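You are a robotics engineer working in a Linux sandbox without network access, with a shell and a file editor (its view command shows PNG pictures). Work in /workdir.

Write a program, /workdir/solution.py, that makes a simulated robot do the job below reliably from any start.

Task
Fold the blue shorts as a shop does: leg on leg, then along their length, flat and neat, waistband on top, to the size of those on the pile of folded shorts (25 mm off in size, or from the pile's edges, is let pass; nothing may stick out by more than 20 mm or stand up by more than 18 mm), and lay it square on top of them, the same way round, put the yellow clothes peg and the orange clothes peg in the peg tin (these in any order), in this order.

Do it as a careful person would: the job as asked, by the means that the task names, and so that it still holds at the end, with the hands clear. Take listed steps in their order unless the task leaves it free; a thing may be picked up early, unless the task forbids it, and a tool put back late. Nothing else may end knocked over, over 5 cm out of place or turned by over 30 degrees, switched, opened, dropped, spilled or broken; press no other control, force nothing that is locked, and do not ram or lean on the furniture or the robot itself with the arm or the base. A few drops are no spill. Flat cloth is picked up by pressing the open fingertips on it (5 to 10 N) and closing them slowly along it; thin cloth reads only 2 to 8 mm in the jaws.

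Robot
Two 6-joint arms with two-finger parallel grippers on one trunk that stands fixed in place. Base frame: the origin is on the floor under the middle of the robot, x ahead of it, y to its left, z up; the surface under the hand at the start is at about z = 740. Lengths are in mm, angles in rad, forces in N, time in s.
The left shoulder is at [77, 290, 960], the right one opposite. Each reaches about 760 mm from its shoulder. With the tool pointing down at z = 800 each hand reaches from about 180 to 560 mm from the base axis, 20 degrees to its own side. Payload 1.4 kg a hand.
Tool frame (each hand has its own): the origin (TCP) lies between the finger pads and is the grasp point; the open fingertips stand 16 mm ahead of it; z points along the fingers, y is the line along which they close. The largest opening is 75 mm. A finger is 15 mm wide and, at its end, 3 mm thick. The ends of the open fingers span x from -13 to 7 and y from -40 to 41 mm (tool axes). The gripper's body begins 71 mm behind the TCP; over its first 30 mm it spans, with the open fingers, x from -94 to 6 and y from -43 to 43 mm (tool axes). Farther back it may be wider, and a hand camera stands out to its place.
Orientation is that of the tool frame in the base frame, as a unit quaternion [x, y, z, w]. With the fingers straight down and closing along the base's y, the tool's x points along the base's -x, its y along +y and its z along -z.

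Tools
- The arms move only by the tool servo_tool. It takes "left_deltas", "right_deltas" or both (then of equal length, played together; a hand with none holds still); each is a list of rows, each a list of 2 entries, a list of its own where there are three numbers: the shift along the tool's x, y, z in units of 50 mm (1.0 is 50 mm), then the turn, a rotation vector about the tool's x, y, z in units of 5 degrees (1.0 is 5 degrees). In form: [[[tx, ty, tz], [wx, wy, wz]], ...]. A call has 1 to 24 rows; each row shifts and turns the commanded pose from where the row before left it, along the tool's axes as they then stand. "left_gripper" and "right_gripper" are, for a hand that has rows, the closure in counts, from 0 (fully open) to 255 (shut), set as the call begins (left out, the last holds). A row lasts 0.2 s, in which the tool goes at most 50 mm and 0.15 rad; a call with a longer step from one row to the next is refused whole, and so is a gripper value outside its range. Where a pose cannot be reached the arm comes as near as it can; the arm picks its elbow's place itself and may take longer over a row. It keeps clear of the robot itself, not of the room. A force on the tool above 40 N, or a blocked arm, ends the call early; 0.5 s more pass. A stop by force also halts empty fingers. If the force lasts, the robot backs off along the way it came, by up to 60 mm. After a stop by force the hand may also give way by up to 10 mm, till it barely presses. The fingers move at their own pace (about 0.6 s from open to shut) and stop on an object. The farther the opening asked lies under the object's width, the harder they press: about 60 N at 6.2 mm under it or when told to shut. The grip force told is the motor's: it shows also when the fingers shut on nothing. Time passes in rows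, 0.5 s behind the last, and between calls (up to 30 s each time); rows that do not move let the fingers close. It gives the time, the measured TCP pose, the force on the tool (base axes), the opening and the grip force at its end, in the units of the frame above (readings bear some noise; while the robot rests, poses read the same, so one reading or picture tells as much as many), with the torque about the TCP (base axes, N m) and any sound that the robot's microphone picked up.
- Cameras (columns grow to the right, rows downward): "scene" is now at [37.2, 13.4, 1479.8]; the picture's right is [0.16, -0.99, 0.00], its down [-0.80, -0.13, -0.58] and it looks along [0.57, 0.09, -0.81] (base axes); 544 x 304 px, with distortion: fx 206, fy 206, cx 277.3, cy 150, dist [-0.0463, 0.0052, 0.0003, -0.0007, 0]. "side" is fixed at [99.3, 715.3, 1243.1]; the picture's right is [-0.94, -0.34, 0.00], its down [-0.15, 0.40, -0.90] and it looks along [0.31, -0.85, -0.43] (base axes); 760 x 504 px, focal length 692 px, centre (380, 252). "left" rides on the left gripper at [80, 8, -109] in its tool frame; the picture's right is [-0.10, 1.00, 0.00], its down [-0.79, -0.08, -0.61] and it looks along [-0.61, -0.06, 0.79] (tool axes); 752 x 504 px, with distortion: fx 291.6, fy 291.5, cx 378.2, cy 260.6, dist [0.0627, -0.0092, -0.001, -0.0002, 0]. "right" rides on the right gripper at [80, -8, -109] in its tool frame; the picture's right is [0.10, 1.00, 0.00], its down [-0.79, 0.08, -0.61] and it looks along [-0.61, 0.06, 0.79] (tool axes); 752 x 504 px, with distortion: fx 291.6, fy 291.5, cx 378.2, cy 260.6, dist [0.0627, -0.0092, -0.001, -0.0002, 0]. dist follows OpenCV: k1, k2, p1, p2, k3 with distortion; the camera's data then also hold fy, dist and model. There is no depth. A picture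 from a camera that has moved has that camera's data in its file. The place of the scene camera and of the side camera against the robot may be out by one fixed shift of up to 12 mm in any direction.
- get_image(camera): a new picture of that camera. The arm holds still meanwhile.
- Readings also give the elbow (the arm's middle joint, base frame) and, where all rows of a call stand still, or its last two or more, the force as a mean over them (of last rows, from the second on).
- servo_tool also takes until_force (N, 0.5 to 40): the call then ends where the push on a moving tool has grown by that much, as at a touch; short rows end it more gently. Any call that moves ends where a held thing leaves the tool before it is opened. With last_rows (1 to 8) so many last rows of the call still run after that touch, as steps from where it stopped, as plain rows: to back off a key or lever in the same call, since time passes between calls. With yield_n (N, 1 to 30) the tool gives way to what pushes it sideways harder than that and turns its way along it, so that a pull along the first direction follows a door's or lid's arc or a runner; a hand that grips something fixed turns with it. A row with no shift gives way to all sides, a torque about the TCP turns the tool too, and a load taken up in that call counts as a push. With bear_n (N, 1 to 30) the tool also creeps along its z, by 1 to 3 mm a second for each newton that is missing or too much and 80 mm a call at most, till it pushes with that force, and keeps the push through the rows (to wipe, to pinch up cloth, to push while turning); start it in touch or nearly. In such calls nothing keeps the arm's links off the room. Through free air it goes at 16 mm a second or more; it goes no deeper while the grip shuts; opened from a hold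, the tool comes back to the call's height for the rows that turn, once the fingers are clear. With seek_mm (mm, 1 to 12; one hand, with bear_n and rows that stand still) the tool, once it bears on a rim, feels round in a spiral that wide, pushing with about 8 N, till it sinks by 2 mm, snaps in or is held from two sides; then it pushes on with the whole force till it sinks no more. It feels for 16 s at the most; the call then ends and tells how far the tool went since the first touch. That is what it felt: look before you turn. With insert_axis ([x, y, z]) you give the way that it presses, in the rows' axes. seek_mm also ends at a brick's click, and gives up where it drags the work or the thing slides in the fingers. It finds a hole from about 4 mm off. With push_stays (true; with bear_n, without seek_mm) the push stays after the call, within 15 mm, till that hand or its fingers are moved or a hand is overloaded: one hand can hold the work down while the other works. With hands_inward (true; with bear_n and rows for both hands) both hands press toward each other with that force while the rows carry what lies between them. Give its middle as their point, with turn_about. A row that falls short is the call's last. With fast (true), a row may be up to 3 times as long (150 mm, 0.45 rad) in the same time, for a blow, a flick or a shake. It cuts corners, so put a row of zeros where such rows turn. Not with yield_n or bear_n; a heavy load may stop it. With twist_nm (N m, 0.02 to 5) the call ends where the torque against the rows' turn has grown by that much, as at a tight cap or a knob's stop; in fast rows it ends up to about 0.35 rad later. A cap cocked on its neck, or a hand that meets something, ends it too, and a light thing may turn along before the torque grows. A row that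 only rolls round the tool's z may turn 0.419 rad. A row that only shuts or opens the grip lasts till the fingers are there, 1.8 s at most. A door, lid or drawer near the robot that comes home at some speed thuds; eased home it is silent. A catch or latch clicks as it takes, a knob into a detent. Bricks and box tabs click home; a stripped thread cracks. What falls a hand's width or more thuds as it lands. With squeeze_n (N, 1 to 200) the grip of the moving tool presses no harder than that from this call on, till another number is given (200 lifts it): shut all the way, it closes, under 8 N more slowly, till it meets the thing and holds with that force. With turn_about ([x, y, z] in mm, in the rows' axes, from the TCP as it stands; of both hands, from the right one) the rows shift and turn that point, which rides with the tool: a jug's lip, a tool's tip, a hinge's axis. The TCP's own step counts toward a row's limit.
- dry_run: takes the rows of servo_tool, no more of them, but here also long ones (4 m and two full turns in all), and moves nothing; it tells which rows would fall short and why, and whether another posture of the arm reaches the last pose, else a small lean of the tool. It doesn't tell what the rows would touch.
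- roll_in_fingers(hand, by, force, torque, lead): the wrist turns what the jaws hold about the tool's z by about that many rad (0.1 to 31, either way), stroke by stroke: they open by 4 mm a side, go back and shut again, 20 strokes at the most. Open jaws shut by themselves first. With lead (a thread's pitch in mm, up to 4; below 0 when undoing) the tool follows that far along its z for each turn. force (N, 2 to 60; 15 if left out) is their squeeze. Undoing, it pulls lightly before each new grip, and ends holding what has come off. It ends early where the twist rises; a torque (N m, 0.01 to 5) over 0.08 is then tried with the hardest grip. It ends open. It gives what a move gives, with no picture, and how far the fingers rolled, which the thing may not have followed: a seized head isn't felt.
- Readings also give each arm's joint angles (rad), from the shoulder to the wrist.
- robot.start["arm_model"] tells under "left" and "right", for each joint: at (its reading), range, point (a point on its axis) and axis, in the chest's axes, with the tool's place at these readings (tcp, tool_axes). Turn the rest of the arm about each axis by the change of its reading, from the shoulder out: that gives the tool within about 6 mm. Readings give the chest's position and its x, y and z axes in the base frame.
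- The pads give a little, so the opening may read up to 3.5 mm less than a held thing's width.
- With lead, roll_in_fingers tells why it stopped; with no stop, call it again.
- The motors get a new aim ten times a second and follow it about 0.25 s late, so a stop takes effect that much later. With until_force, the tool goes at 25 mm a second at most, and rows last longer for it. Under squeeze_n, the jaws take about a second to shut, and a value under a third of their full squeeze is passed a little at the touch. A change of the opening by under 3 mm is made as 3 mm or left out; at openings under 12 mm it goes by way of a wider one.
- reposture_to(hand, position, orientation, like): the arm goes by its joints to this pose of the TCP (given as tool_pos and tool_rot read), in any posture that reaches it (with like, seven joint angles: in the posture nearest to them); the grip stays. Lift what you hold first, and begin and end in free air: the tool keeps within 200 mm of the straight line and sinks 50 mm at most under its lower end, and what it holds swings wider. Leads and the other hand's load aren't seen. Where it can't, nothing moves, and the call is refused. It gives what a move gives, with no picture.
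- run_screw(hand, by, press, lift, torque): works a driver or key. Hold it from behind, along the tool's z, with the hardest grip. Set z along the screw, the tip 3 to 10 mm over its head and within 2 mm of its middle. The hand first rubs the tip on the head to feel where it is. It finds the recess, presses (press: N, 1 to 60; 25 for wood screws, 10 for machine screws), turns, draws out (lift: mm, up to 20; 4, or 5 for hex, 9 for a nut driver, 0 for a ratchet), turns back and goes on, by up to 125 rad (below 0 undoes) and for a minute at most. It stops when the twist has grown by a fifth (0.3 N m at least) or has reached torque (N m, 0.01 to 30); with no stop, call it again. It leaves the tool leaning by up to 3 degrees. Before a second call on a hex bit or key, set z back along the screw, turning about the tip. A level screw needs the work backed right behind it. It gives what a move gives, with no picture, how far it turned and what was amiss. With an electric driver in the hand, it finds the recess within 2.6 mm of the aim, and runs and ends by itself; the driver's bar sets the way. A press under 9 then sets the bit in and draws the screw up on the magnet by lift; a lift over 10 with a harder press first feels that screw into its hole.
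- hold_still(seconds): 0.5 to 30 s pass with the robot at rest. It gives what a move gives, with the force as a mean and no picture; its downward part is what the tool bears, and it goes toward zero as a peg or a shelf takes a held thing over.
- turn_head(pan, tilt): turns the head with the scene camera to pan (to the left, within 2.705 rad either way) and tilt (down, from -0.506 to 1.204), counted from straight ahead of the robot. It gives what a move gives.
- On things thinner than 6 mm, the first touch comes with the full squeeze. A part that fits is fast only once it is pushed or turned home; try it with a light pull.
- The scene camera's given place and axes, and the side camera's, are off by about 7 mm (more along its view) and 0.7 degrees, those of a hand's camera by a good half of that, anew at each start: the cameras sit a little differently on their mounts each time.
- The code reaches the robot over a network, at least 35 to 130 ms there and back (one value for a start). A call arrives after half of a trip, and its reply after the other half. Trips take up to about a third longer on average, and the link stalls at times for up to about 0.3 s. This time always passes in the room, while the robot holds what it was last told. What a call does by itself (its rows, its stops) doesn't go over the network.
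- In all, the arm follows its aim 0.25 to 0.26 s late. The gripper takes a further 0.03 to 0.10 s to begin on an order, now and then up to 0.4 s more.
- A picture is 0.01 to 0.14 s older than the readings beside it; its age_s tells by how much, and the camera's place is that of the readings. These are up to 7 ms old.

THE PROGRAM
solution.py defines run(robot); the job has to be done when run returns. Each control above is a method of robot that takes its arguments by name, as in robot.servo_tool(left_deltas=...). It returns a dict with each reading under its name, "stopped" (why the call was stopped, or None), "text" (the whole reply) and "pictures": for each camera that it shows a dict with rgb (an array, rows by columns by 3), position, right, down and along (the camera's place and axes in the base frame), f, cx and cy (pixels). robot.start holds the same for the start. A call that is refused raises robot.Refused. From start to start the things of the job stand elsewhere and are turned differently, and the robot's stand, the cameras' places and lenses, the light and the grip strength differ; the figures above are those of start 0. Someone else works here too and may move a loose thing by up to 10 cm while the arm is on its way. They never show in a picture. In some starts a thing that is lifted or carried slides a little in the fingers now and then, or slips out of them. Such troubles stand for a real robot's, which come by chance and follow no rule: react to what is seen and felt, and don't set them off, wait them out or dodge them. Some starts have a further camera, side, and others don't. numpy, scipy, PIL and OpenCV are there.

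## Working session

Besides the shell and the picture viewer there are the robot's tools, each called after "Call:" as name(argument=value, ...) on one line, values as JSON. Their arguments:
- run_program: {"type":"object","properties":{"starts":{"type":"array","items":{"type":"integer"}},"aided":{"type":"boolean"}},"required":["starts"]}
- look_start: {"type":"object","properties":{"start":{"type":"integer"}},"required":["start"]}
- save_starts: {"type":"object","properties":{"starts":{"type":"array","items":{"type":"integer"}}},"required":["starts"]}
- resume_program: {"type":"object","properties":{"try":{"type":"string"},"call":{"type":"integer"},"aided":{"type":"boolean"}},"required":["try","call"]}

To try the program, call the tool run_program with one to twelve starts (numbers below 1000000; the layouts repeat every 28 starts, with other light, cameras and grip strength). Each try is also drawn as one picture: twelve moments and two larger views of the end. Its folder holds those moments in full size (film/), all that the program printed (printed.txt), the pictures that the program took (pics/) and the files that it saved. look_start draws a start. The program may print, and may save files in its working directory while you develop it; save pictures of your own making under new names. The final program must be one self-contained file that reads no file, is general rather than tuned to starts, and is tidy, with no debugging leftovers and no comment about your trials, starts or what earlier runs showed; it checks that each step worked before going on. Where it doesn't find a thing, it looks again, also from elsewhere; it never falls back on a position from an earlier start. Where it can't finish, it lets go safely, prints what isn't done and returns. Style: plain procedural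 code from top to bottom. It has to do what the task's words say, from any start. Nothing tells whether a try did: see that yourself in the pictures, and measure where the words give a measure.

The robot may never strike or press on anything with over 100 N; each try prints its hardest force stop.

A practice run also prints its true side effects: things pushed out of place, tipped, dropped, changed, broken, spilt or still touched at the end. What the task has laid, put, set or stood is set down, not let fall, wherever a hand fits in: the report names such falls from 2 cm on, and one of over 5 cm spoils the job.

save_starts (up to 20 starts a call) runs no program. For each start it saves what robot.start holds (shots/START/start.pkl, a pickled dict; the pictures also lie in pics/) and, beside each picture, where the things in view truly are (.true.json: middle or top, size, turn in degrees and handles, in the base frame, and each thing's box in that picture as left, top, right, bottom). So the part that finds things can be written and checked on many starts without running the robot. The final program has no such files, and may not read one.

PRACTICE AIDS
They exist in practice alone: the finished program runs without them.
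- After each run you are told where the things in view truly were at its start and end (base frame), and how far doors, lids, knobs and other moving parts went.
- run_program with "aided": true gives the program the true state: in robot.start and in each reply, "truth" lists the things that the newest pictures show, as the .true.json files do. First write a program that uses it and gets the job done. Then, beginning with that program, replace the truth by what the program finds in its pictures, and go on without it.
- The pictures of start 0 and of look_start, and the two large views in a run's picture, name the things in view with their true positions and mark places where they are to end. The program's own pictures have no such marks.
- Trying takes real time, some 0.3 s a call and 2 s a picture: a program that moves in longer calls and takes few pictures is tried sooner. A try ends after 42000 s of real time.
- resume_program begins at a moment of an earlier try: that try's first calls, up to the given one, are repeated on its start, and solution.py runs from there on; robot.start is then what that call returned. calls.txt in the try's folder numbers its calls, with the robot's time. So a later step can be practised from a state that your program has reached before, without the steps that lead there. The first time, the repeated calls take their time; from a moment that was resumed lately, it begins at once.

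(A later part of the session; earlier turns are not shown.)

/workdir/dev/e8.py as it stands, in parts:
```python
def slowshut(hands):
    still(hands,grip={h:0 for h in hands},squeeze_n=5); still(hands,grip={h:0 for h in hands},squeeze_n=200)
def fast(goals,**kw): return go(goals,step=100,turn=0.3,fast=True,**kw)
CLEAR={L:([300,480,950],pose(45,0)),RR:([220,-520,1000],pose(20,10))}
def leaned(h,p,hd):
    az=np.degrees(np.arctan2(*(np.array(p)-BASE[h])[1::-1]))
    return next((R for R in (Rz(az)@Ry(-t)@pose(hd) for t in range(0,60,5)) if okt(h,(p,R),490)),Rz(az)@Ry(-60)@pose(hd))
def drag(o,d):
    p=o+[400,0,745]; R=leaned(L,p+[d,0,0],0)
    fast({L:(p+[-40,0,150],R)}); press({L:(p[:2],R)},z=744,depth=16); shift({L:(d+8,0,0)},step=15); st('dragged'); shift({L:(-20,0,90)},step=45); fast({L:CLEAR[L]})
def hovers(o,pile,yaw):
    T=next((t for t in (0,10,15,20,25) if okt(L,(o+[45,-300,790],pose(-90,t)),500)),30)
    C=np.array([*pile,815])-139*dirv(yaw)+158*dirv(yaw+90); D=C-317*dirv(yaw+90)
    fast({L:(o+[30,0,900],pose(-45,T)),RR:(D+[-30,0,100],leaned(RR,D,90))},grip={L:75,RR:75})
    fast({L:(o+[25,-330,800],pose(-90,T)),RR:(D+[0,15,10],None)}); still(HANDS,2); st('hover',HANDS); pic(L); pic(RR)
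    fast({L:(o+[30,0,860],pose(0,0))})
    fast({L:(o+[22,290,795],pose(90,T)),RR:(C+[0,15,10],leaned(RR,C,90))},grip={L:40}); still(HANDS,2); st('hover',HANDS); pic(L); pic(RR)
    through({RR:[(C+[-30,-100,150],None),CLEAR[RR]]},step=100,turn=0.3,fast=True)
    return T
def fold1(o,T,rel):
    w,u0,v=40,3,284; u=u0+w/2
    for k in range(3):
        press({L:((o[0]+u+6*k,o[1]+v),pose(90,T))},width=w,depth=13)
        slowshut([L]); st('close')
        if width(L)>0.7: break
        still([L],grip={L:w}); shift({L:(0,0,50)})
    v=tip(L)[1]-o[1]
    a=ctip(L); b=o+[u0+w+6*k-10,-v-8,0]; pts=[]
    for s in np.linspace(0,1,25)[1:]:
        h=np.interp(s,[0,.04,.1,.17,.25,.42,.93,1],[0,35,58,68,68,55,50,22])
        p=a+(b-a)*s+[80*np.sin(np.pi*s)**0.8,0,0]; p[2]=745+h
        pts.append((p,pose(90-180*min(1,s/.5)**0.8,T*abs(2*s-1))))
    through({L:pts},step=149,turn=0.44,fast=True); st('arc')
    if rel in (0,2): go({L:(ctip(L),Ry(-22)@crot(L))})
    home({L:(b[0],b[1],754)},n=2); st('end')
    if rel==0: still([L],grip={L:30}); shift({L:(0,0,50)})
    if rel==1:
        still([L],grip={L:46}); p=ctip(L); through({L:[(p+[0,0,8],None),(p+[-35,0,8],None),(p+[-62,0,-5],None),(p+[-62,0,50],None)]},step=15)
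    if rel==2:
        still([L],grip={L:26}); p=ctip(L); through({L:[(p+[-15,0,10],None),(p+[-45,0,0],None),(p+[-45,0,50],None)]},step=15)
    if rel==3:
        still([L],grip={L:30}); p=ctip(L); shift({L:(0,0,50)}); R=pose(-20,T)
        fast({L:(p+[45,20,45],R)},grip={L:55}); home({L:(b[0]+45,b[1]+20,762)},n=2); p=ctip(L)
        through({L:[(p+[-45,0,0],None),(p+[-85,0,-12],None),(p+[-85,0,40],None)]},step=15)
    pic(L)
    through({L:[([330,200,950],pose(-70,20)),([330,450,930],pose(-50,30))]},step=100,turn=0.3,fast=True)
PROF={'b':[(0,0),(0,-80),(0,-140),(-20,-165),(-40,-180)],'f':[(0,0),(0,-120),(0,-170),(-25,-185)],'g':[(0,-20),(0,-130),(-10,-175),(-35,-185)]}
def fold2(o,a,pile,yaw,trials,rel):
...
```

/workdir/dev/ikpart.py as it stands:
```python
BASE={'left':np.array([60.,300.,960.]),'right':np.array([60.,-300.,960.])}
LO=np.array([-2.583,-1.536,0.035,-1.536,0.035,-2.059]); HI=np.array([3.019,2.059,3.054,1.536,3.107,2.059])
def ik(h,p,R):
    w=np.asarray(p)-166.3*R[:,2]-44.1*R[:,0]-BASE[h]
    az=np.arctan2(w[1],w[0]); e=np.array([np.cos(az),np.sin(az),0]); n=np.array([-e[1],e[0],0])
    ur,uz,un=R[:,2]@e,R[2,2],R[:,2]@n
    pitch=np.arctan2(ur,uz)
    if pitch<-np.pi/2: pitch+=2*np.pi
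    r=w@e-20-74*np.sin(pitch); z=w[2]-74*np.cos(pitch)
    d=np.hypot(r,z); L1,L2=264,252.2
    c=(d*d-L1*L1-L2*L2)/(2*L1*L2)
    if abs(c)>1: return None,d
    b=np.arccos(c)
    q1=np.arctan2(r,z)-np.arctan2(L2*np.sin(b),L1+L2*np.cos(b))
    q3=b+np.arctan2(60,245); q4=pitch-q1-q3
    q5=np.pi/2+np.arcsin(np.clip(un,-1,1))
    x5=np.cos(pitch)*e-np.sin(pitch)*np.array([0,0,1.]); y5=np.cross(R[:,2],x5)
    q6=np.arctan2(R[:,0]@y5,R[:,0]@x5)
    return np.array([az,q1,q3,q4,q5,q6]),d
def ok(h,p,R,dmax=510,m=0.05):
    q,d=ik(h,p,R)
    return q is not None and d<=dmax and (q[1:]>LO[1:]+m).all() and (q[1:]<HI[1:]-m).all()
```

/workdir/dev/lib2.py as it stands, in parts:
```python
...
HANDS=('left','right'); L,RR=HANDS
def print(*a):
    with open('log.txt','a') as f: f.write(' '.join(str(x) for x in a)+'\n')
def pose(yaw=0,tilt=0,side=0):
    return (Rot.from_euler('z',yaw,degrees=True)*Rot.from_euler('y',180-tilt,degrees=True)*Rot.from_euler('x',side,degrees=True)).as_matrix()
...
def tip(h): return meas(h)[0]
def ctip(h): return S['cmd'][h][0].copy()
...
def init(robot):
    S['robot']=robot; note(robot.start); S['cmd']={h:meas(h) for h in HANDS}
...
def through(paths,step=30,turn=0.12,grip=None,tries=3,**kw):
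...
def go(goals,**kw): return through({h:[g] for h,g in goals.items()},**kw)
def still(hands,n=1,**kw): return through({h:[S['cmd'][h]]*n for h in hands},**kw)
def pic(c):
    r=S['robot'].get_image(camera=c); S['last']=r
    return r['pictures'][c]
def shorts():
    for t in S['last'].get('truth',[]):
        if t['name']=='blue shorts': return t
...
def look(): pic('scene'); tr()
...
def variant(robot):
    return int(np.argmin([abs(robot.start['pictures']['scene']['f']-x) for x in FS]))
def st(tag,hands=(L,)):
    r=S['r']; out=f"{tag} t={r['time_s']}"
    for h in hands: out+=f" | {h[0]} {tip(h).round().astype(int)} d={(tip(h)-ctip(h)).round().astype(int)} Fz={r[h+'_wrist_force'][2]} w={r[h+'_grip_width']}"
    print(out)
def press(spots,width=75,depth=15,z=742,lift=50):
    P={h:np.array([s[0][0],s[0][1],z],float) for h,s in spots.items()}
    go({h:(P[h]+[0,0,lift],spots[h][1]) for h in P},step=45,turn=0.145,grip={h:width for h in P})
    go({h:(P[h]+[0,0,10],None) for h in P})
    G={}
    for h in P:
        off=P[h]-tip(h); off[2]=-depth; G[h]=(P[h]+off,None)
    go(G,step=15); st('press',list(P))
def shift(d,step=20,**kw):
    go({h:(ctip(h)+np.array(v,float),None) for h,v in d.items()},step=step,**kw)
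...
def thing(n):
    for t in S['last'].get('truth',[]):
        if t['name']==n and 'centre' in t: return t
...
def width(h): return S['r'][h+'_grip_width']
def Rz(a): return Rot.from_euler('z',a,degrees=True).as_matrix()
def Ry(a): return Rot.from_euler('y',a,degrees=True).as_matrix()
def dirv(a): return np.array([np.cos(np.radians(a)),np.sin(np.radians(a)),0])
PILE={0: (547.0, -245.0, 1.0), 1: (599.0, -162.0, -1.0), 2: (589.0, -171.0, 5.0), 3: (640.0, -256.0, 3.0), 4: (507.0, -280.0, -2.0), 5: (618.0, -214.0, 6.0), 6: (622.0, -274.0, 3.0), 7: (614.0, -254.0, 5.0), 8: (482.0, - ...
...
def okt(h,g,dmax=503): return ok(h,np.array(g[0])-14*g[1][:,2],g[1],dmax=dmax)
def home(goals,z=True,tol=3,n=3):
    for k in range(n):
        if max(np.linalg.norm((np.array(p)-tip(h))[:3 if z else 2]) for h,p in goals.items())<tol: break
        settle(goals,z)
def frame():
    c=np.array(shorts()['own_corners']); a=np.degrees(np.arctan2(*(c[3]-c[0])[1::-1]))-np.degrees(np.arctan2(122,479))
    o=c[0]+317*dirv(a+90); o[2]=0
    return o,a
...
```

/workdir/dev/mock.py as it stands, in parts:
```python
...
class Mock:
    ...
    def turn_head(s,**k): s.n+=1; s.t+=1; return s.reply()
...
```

```bash
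cd /workdir/dev; python3 - <<'E'
s=open('e8.py').read()
head=s[:s.index("def drag(")]
body='''
def drag(o,d):
    P={L:o+[400,165,744],RR:o+[400,-165,744]}; R={h:leaned(h,P[h]+[d,0,0],0) for h in HANDS}
    fast({h:(P[h]+[-40,0,150],R[h]) for h in HANDS}); press({h:(P[h][:2],R[h]) for h in HANDS},z=744,depth=16)
    shift({h:(d+8,0,0) for h in HANDS},step=15); st('dragged',HANDS); shift({h:(-20,0,110) for h in HANDS},step=45); fast(CLEAR)
def fold1(o,u0):
    T=next((t for t in (0,10,15,20,25) if okt(L,(o+[45,-300,790],pose(-90,t)),500)),30)
    w,v=40,284; u=u0+w/2
    fast({L:(o+[u+20,v,850],pose(90,T))},grip={L:w})
    for k in range(4):
        press({L:((o[0]+u+4*k,o[1]+v),pose(90,T))},width=w,depth=15)
        slowshut([L]); st('close'); v1=tip(L)[1]-o[1]; a=ctip(L)
        if width(L)>0.7: break
        pic(L); shift({L:(10,-25,65)}); pic(L); look(); z=shorts()['own_corners'][1][2]
        if z>765: print('SINGLE PLY'); break
        still([L],grip={L:w})
    b=o+[u0+w+4*k-10,-v1-8,0]; pts=[]
    for s in np.linspace(0,1,25)[1:]:
        h=np.interp(s,[0,.04,.1,.17,.25,.42,.93,1],[0,35,58,68,68,55,50,22])
        p=a+(b-a)*s+[80*np.sin(np.pi*s)**0.8,0,0]; p[2]=745+h
        pts.append((p,pose(90-180*min(1,s/.5)**0.8,T*abs(2*s-1))))
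    through({L:pts},step=149,turn=0.44,fast=True); st('arc')
    home({L:(b[0],b[1],754)},n=2); st('end')
    still([L],grip={L:30}); shift({L:(0,0,50)})
    through({L:[([330,200,950],pose(-70,20)),([330,450,930],pose(-50,30))]},step=100,turn=0.3,fast=True)
def profile(h0,name):
    if name=='b': return [(0,h0-80),(0,h0-145),(-15,min(125,h0-170)),(-35,105)]
    if name=='f': return [(0,h0-115),(0,max(h0-185,120)),(-25,105)]
    return [(0,h0-143),(0,115),(-25,105)]
def fold2(o,a,pile,yaw,trials):
    V={L:22,RR:250}; U={L:196,RR:203}; w=75
    P={h:o+U[h]*dirv(a)-V[h]*dirv(a+90) for h in HANDS}
    tr_=next((t for t in (15,20,25,30,35) if okt(RR,(P[RR]+[0,0,800],Rz(a)@pose(85,t)),495)),40)
    B={L:pose(-90,33),RR:pose(85,tr_)}
    fast({h:(P[h]+[0,(60 if h==L else -60),860],Rz(a)@B[h]) for h in HANDS},grip={h:w for h in HANDS})
    press({h:(P[h][:2],Rz(a)@B[h]) for h in HANDS},width=w,z=744,depth=22)
    V={h:(o-tip(h))@dirv(a+90) for h in HANDS}
    slowshut(HANDS); st('close2',HANDS)
    for k in range(3):
        todo=[h for h in HANDS if width(h)<5]
        if not todo: break
        still(todo,grip={h:w for h in todo}); shift({h:(0,0,-6) for h in todo}); slowshut(todo); st('retry',HANDS)
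    V[RR]=V[L]+np.linalg.norm(tip(L)-tip(RR))-2; print('V',V)
    def at(c,z,a,ph):
        return {h:(np.array([c[0],c[1],z])+(158-V[h])*dirv(a+90),Rz(a-(np.interp(ph,[60,90],[0,12]) if h==L else 0))@Ry(-ph)@B[h]) for h in HANDS}
    E={h:np.zeros(3) for h in HANDS}
    def path(Q,**kw): through({h:[(at(*q)[h][0]+E[h],at(*q)[h][1]) for q in Q] for h in HANDS},**kw)
    def trim(q,axes):
        e={h:(at(*q)[h][0]-tip(h))*axes for h in HANDS}
        for h in HANDS: E[h]=np.clip(E[h]+[e[h][0],(e[L][1]+e[RR][1])/2,e[h][2]],-30,30)
    c0=o+202*dirv(a)-158*dirv(a+90)
    path([(c0,800,a,0),(c0+[10,0,0],1070,a,45)],step=40); st('hang',HANDS); look()
    f=dirv(yaw); end=np.array([pile[0],pile[1],0])+(-139+30)*f
    for ph in (50,60,70,80,90):
        far=max([d for d in range(0,285,5) if all(okt(h,at(end+d*f,z,yaw,ph)[h],508) for h in HANDS for z in (1090,880))],default=0)
        if far>=270: break
    print('far',far,'ph',ph)
    for j,(D,c,prof) in enumerate(trials):
        fr=far if j==len(trials)-1 else min(far,100); F=end+fr*f
        z=772+255+c; p0=ph-D/8
        if j: path([(F0-40*f,1000,yaw,ph)],step=35)
        path([(F-D*f,z,yaw,p0)],step=40,turn=0.145); still(HANDS,2); trim((F-D*f,z,yaw,p0),[0,1,1])
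        path([(F-D*f,z,yaw,p0)]*2); st('ready',HANDS); F0=F
        path([(F-D/2*f,z,yaw,(p0+ph)/2),(F,z,yaw,ph)]+[(F+dx*f,772+h,yaw,ph+min(0,h-170)*0.15) for dx,h in profile(255+c,prof)],step=149,turn=0.44,fast=True)
        pic('scene'); t=shorts(); c_=np.array(t['own_corners'])
        print('SWING',trials[j],'hem',((c_[:2]-F)@f).round(),'waist',((c_[2:]-F)@f).round(),round((np.array(t['neck'])-F)@f),'z',c_[:,2].round(),'w',width(L),width(RR),'far',fr)
    mid=end+min(far-50,50)*f
    path([(mid,830,yaw,next((p for p in (50,55,60,65) if okt(L,at(mid,830,yaw,p)[L])),70)),(end+10*f,800,yaw,50)],step=20); trim((end+10*f,800,yaw,50),[1,1,1]); st('near',HANDS)
    path([(end,785,yaw,50)],step=15); trim((end,778,yaw,50),[1,1,1]); path([(end,778,yaw,50)]); st('down',HANDS); report(pile,yaw)
    still(HANDS,grip={h:22 for h in HANDS}); st('open',HANDS)
    shift({h:-45*f+[0,0,55] for h in HANDS},step=15)
    shift({h:(-30,0,90) for h in HANDS},step=45)
    c=np.array([*pile,0])-139*f+158*dirv(yaw+90); r=dirv(yaw-90)
    view=(c-45*f-65*r+[0,0,790],pose(-50,50))
    fast({L:(view[0]+[0,0,60],view[1]),RR:CLEAR[RR]}); go({L:view}); pic(L); fast({L:(view[0]+[-30,60,100],view[1])}); fast({L:([330,400,950],pose(-50,30))}); report(pile,yaw)
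    for u,v in ((12,25),(12,130),(12,235),(250,30)):
        spot=c+u*f+v*r; R=leaned(RR,spot+[0,0,790],0)
        if not okt(RR,(spot+[0,0,790],R)): continue
        fast({RR:(spot+[0,0,830],R)},grip={RR:30}); go({RR:(spot+[0,0,757],R)},step=20); pic('scene'); st(f'pat {u} {v} top {shorts()["top_z"]}',[RR]); shift({RR:(0,0,75)},step=45)
    fast({RR:([300,-300,930],pose(0,10))}); fast({RR:CLEAR[RR]}); report(pile,yaw)
def report(pile,yaw):
    pic('scene'); t=shorts(); f,l=dirv(yaw),dirv(yaw+90); z=np.array([*pile,0])-139*f+158*l
    print('   REP top',t['top_z'],[[int((c-z)@f),int((z-c)@l),int(c[2])] for c in np.array(t['own_corners']+[t['neck']])])
def free(p,R):
    pts=np.array([[x,y,z] for x,y,z in ((105,25,-125),(105,-35,-125),(105,25,-160),(105,-35,-160),(-94,43,-115),(-94,-43,-115),(10,45,-180),(10,-45,-180))])@R.T+p
    return okt(RR,(p,R)) and ((pts[:,0]>185)|(pts[:,2]>915)).all()
def pegs():
    for j,n in enumerate(('yellow clothes peg','orange clothes peg')):
        pic('scene'); t=thing(n); tin=np.array(thing('peg tin')['centre'])*[1,1,0]; p=np.array(t['centre'])*[1,1,0]
        opts=[(hd,tl,hd2) for tl in (0,-10,-20,-30,15,-38) for hd in sorted([t['yaw'],t['yaw']+180,t['yaw']-180],key=abs)[:2] for hd2 in (0,45,-45,80,-80)
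              if all(free(p+[0,0,z],pose(hd,tl)) for z in (744,830)) and all(free(tin+[0,0,z],pose(hd2,tl)) for z in (748,830))]
        hd,tl,hd2=opts[0]; print(n,p,t['yaw'],tin,opts[0]); R=pose(hd,tl)
        fast({RR:(p+[40,0,900],R)},grip={RR:42}); fast({RR:(p+[0,0,810],R)}); pic(RR); t=thing(n) or t; p=np.array(t['centre'])*[1,1,0]
        go({RR:(p+[0,0,775],R)}); home({RR:p+[0,0,772]},n=1); pic(RR); shift({RR:(0,0,-29)},step=15); st('peg',[RR])
        still([RR],grip={RR:0},squeeze_n=20); st('grip',[RR]); w=width(RR); R2=pose(hd2,tl); q=tin+(-9,9)[j]*dirv(hd2+90)
        through({RR:[(p+[0,0,825],R),(q+[0,0,825],R2)]},step=45,turn=0.145); pic(RR); st('over',[RR])
        home({RR:q+[0,0,805]},n=2); pic(RR); shift({RR:(0,0,-59)},step=15); st('in',[RR])
        still([RR],grip={RR:w+10}); shift({RR:(0,0,85)},step=25); pic(RR); print('   ',thing(n))
        fast({RR:(q+[40,0,930],R2)}); fast({RR:CLEAR[RR]})
    pic('scene')
ST=[9,8,3,6,12,17,21,25,20,26,10,11]
GRID=[(D,c,p) for p in 'bfh' for c in (35,60,85) for D in (160,220,280)]
def main(robot):
    init(robot); v=variant(robot); i=ST.index(v)
    trials=([] if v==8 else [GRID[(4*(i-(i>1))+k)*7%27] for k in range(4)])+[(100,45,'b') if v==8 else (160,50,'b') if i<8 else (220,60,'f')]
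    print('start',v,trials)
    robot.turn_head(pan=0.3,tilt=1.05)
    fast(CLEAR)
    look(); o,a=frame(); pile=PILE[v][:2]; yaw=PILE[v][2]
    if o[0]<205: drag(o,230-o[0]); look(); o,a=frame(); c=np.array(shorts()['own_corners']); o=(c[0]+c[1])/2*[1,1,0]; o[0]=max(o[0],215)
    fold1(o,[0,-4][i%2]); look(); o,a=frame()
    fold2(o,a,pile,yaw,trials)
    pegs()
'''
open('e9.py','w').write(head+body)
E
cat lib2.py ikpart.py e9.py > ../solution.py; for s in 9 8 3 6 12 17 21 25 20 26 10 11; do python3 mock.py $s; grep -h "^[yo].*peg" /tmp/mock/log.txt | sed 's/.*(/(/' | tr '\n' ' '; done
```

```text
9 | t | 119 | calls | 122 | pics | 29 | call 101 right row 1 p=[ 389. -366.  943.] d=478 q=[-0.1  0.8  1.   1.7  1.5 -0.1]
(-13.0, -20, 0) (34.0, 0, 0) 8 | t | 105 | calls | 107 | pics | 26 | call 42 right row 3 p=[ 325. -370.  823.] d=84 q=[-0.5 -0.   3.1 -0.6  2.2 -1.8] | call 70 right row 3 p=[ 260. -160.  911.] d=410 q=[0.4 0.7 1.6 1.6 1.8 0.3] | call 86 right row 1 p=[ 278. -369.  941.] d=412 q=[-0.2  0.6  1.5  1.7  1.4 -0.1] | call 87 right row 0 p=[ 263. -407.  960.] d=395 q=[-0.3  0.4  1.6  1.6  1.4 -0.4]
(6.0, -38, 0) (8.0, -20, 80) 3 t 119 calls 121 pics 29
(70.0, 0, 0) (7.0, 0, 0) 6 | t | 120 | calls | 121 | pics | 29 | call 24 right row 9 p=[ 327. -384. 1069.] d=288 q=[-0.7 -0.6  2.2  0.9  2.5 -2.1] | call 25 right row 0 p=[ 327. -384. 1069.] d=288 q=[-0.7 -0.6  2.2  0.9  2.5 -2.1] | call 26 right row 0 p=[ 327. -384. 1069.] d=288 q=[-0.7 -0.6  2.2  0.9  2.5 -2.1] | call 42 right row 6 p=[ 327. -384. 1094.] d=311 q=[-0.7 -0.6  2.1  1.   2.5 -2.1] | call 43 right row 0 p=[ 327. -384. 1094.] d=311 q=[-0.7 -0.6  2.1  1.   2.5 -2.1] | call 44 right row 0 p=[ 327. -384. 1094.] d=311 q=[-0.7 -0.6  2.1  1.   2.5 -2.1]
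(-85.0, 0, 0) (31.0, 0, 0) 12 | t | 119 | calls | 122 | pics | 29 | call 36 right row 5 p=[ 337. -402. 1102.] d=310 q=[-0.8 -0.5  2.1  0.9  2.6 -2.2] | call 37 right row 0 p=[ 303. -403. 1119.] d=346 q=[-0.9 -0.5  1.9  1.3  2.6 -2.4] | call 38 right row 0 p=[ 303. -403. 1119.] d=346 q=[-0.9 -0.5  1.9  1.3  2.6 -2.4]
(10.0, 0, 0) (-1.0, 0, 0) 17 t 119 calls 123 pics 29
(13.0, 0, 0) (-18.0, 0, 0) 21 | t | 118 | calls | 121 | pics | 29 | call 24 right row 9 p=[ 314. -372. 1094.] d=303 q=[-0.7 -0.6  2.1  1.   2.5 -2.1] | call 25 right row 0 p=[ 314. -372. 1094.] d=303 q=[-0.7 -0.6  2.1  1.   2.5 -2.1] | call 26 right row 0 p=[ 314. -372. 1094.] d=303 q=[-0.7 -0.6  2.1  1.   2.5 -2.1] | call 42 right row 6 p=[ 314. -372. 1119.] d=327 q=[-0.7 -0.6  2.   1.1  2.5 -2.1] | call 43 right row 0 p=[ 314. -372. 1119.] d=327 q=[-0.7 -0.6  2.   1.1  2.5 -2.1] | call 44 right row 0 p=[ 314. -372. 1119.] d=327 q=[-0.7 -0.6  2.   1.1  2.5 -2.1]
(14.0, 0, 0) (-17.0, 0, 0) 25 | t | 120 | calls | 121 | pics | 29 | call 86 right row 5 p=[466. -88. 914.] d=515 q=[0.4 1.1 0.4 1.6 1.6 0.5]
(-3.0, 0, 0) (1.0, 0, 0) 20 t 115 calls 119 pics 28
(6.0, 0, 0) (-1.0, 0, 0) 26 | t | 118 | calls | 121 | pics | 29 | call 24 right row 9 p=[ 312. -409. 1119.] d=329 q=[-0.8 -0.6  2.   1.1  2.4 -2.1] | call 25 right row 0 p=[ 312. -409. 1119.] d=329 q=[-0.8 -0.6  2.   1.1  2.4 -2.1] | call 26 right row 0 p=[ 312. -409. 1119.] d=329 q=[-0.8 -0.6  2.   1.1  2.4 -2.1] | call 42 right row 6 p=[ 312. -409. 1069.] d=281 q=[-0.8 -0.6  2.2  0.9  2.4 -2.1] | call 43 right row 0 p=[ 312. -409. 1069.] d=281 q=[-0.8 -0.6  2.2  0.9  2.4 -2.1] | call 44 right row 0 p=[ 312. -409. 1069.] d=281 q=[-0.8 -0.6  2.2  0.9  2.4 -2.1]
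(18.0, 0, 0) (16.0, 0, 0) 10 | t | 115 | calls | 119 | pics | 28 | call 98 right row 1 p=[ 483. -297.  944.] d=500 q=[0.  0.9 0.7 1.5 1.6 0. ] | call 117 right row 1 p=[ 483. -279.  944.] d=501 q=[0.  0.9 0.7 1.5 1.6 0. ]
(7.0, 0, 0) (3.0, 0, 0) 11 | t | 115 | calls | 119 | pics | 28 | call 33 left row 1 p=[ 633. -191. 1112.] d=513 q=[-0.8  1.2  0.5 -0.1  1.5  1.6] | call 39 left row 1 p=[ 633. -191. 1112.] d=513 q=[-0.8  1.2  0.5 -0.1  1.5  1.6]
(-15.0, 0, 0) (25.0, 0, 0) 
```

```bash
cd /workdir/dev; sed -i 's/else min(far,100); F=end/else min(far,100+(D-160)\/\/2); F=end/; s/p0=ph-D\/8/p0=55 if D>130 else ph-15/; s/p+\[40,0,900\]/p+[25,0,860]/; s/q+\[40,0,930\],R2/q+[30,0,900],pose(hd2,10)/; s/p+\[0,0,810\],R)}); pic/p+[0,0,805],R)}); pic/' e9.py; cat lib2.py ikpart.py e9.py > ../solution.py; python3 mock.py 9 8 3 6 12 17 21 25 20 26 10 11 | cut -c1-330
```

```text
9 t 118 calls 121 pics 29
8 | t | 104 | calls | 107 | pics | 26 | call 42 right row 3 p=[ 325. -370.  823.] d=84 q=[-0.5 -0.   3.1 -0.6  2.2 -1.8]
3 t 119 calls 121 pics 29
6 t 119 calls 121 pics 29
12 t 118 calls 121 pics 29
17 t 117 calls 121 pics 29
21 t 118 calls 121 pics 29
25 t 119 calls 121 pics 29
20 t 115 calls 119 pics 28
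26 t 119 calls 123 pics 29
10 t 113 calls 117 pics 28
11 | t | 113 | calls | 117 | pics | 28 | call 33 left row 1 p=[ 633. -191. 1112.] d=513 q=[-0.8  1.2  0.5 -0.1  1.5  1.6] | call 36 left row 4 p=[ 473. -184. 1119.] d=514 q=[-1.   0.9  0.4  0.8  1.8  1.1] | call 37 left row 0 p=[ 473. -184. 1119.] d=514 q=[-1.   0.9  0.4  0.8  1.8  1.1] | call 38 left row 0 p=[ 473. -184. 1119.]
```

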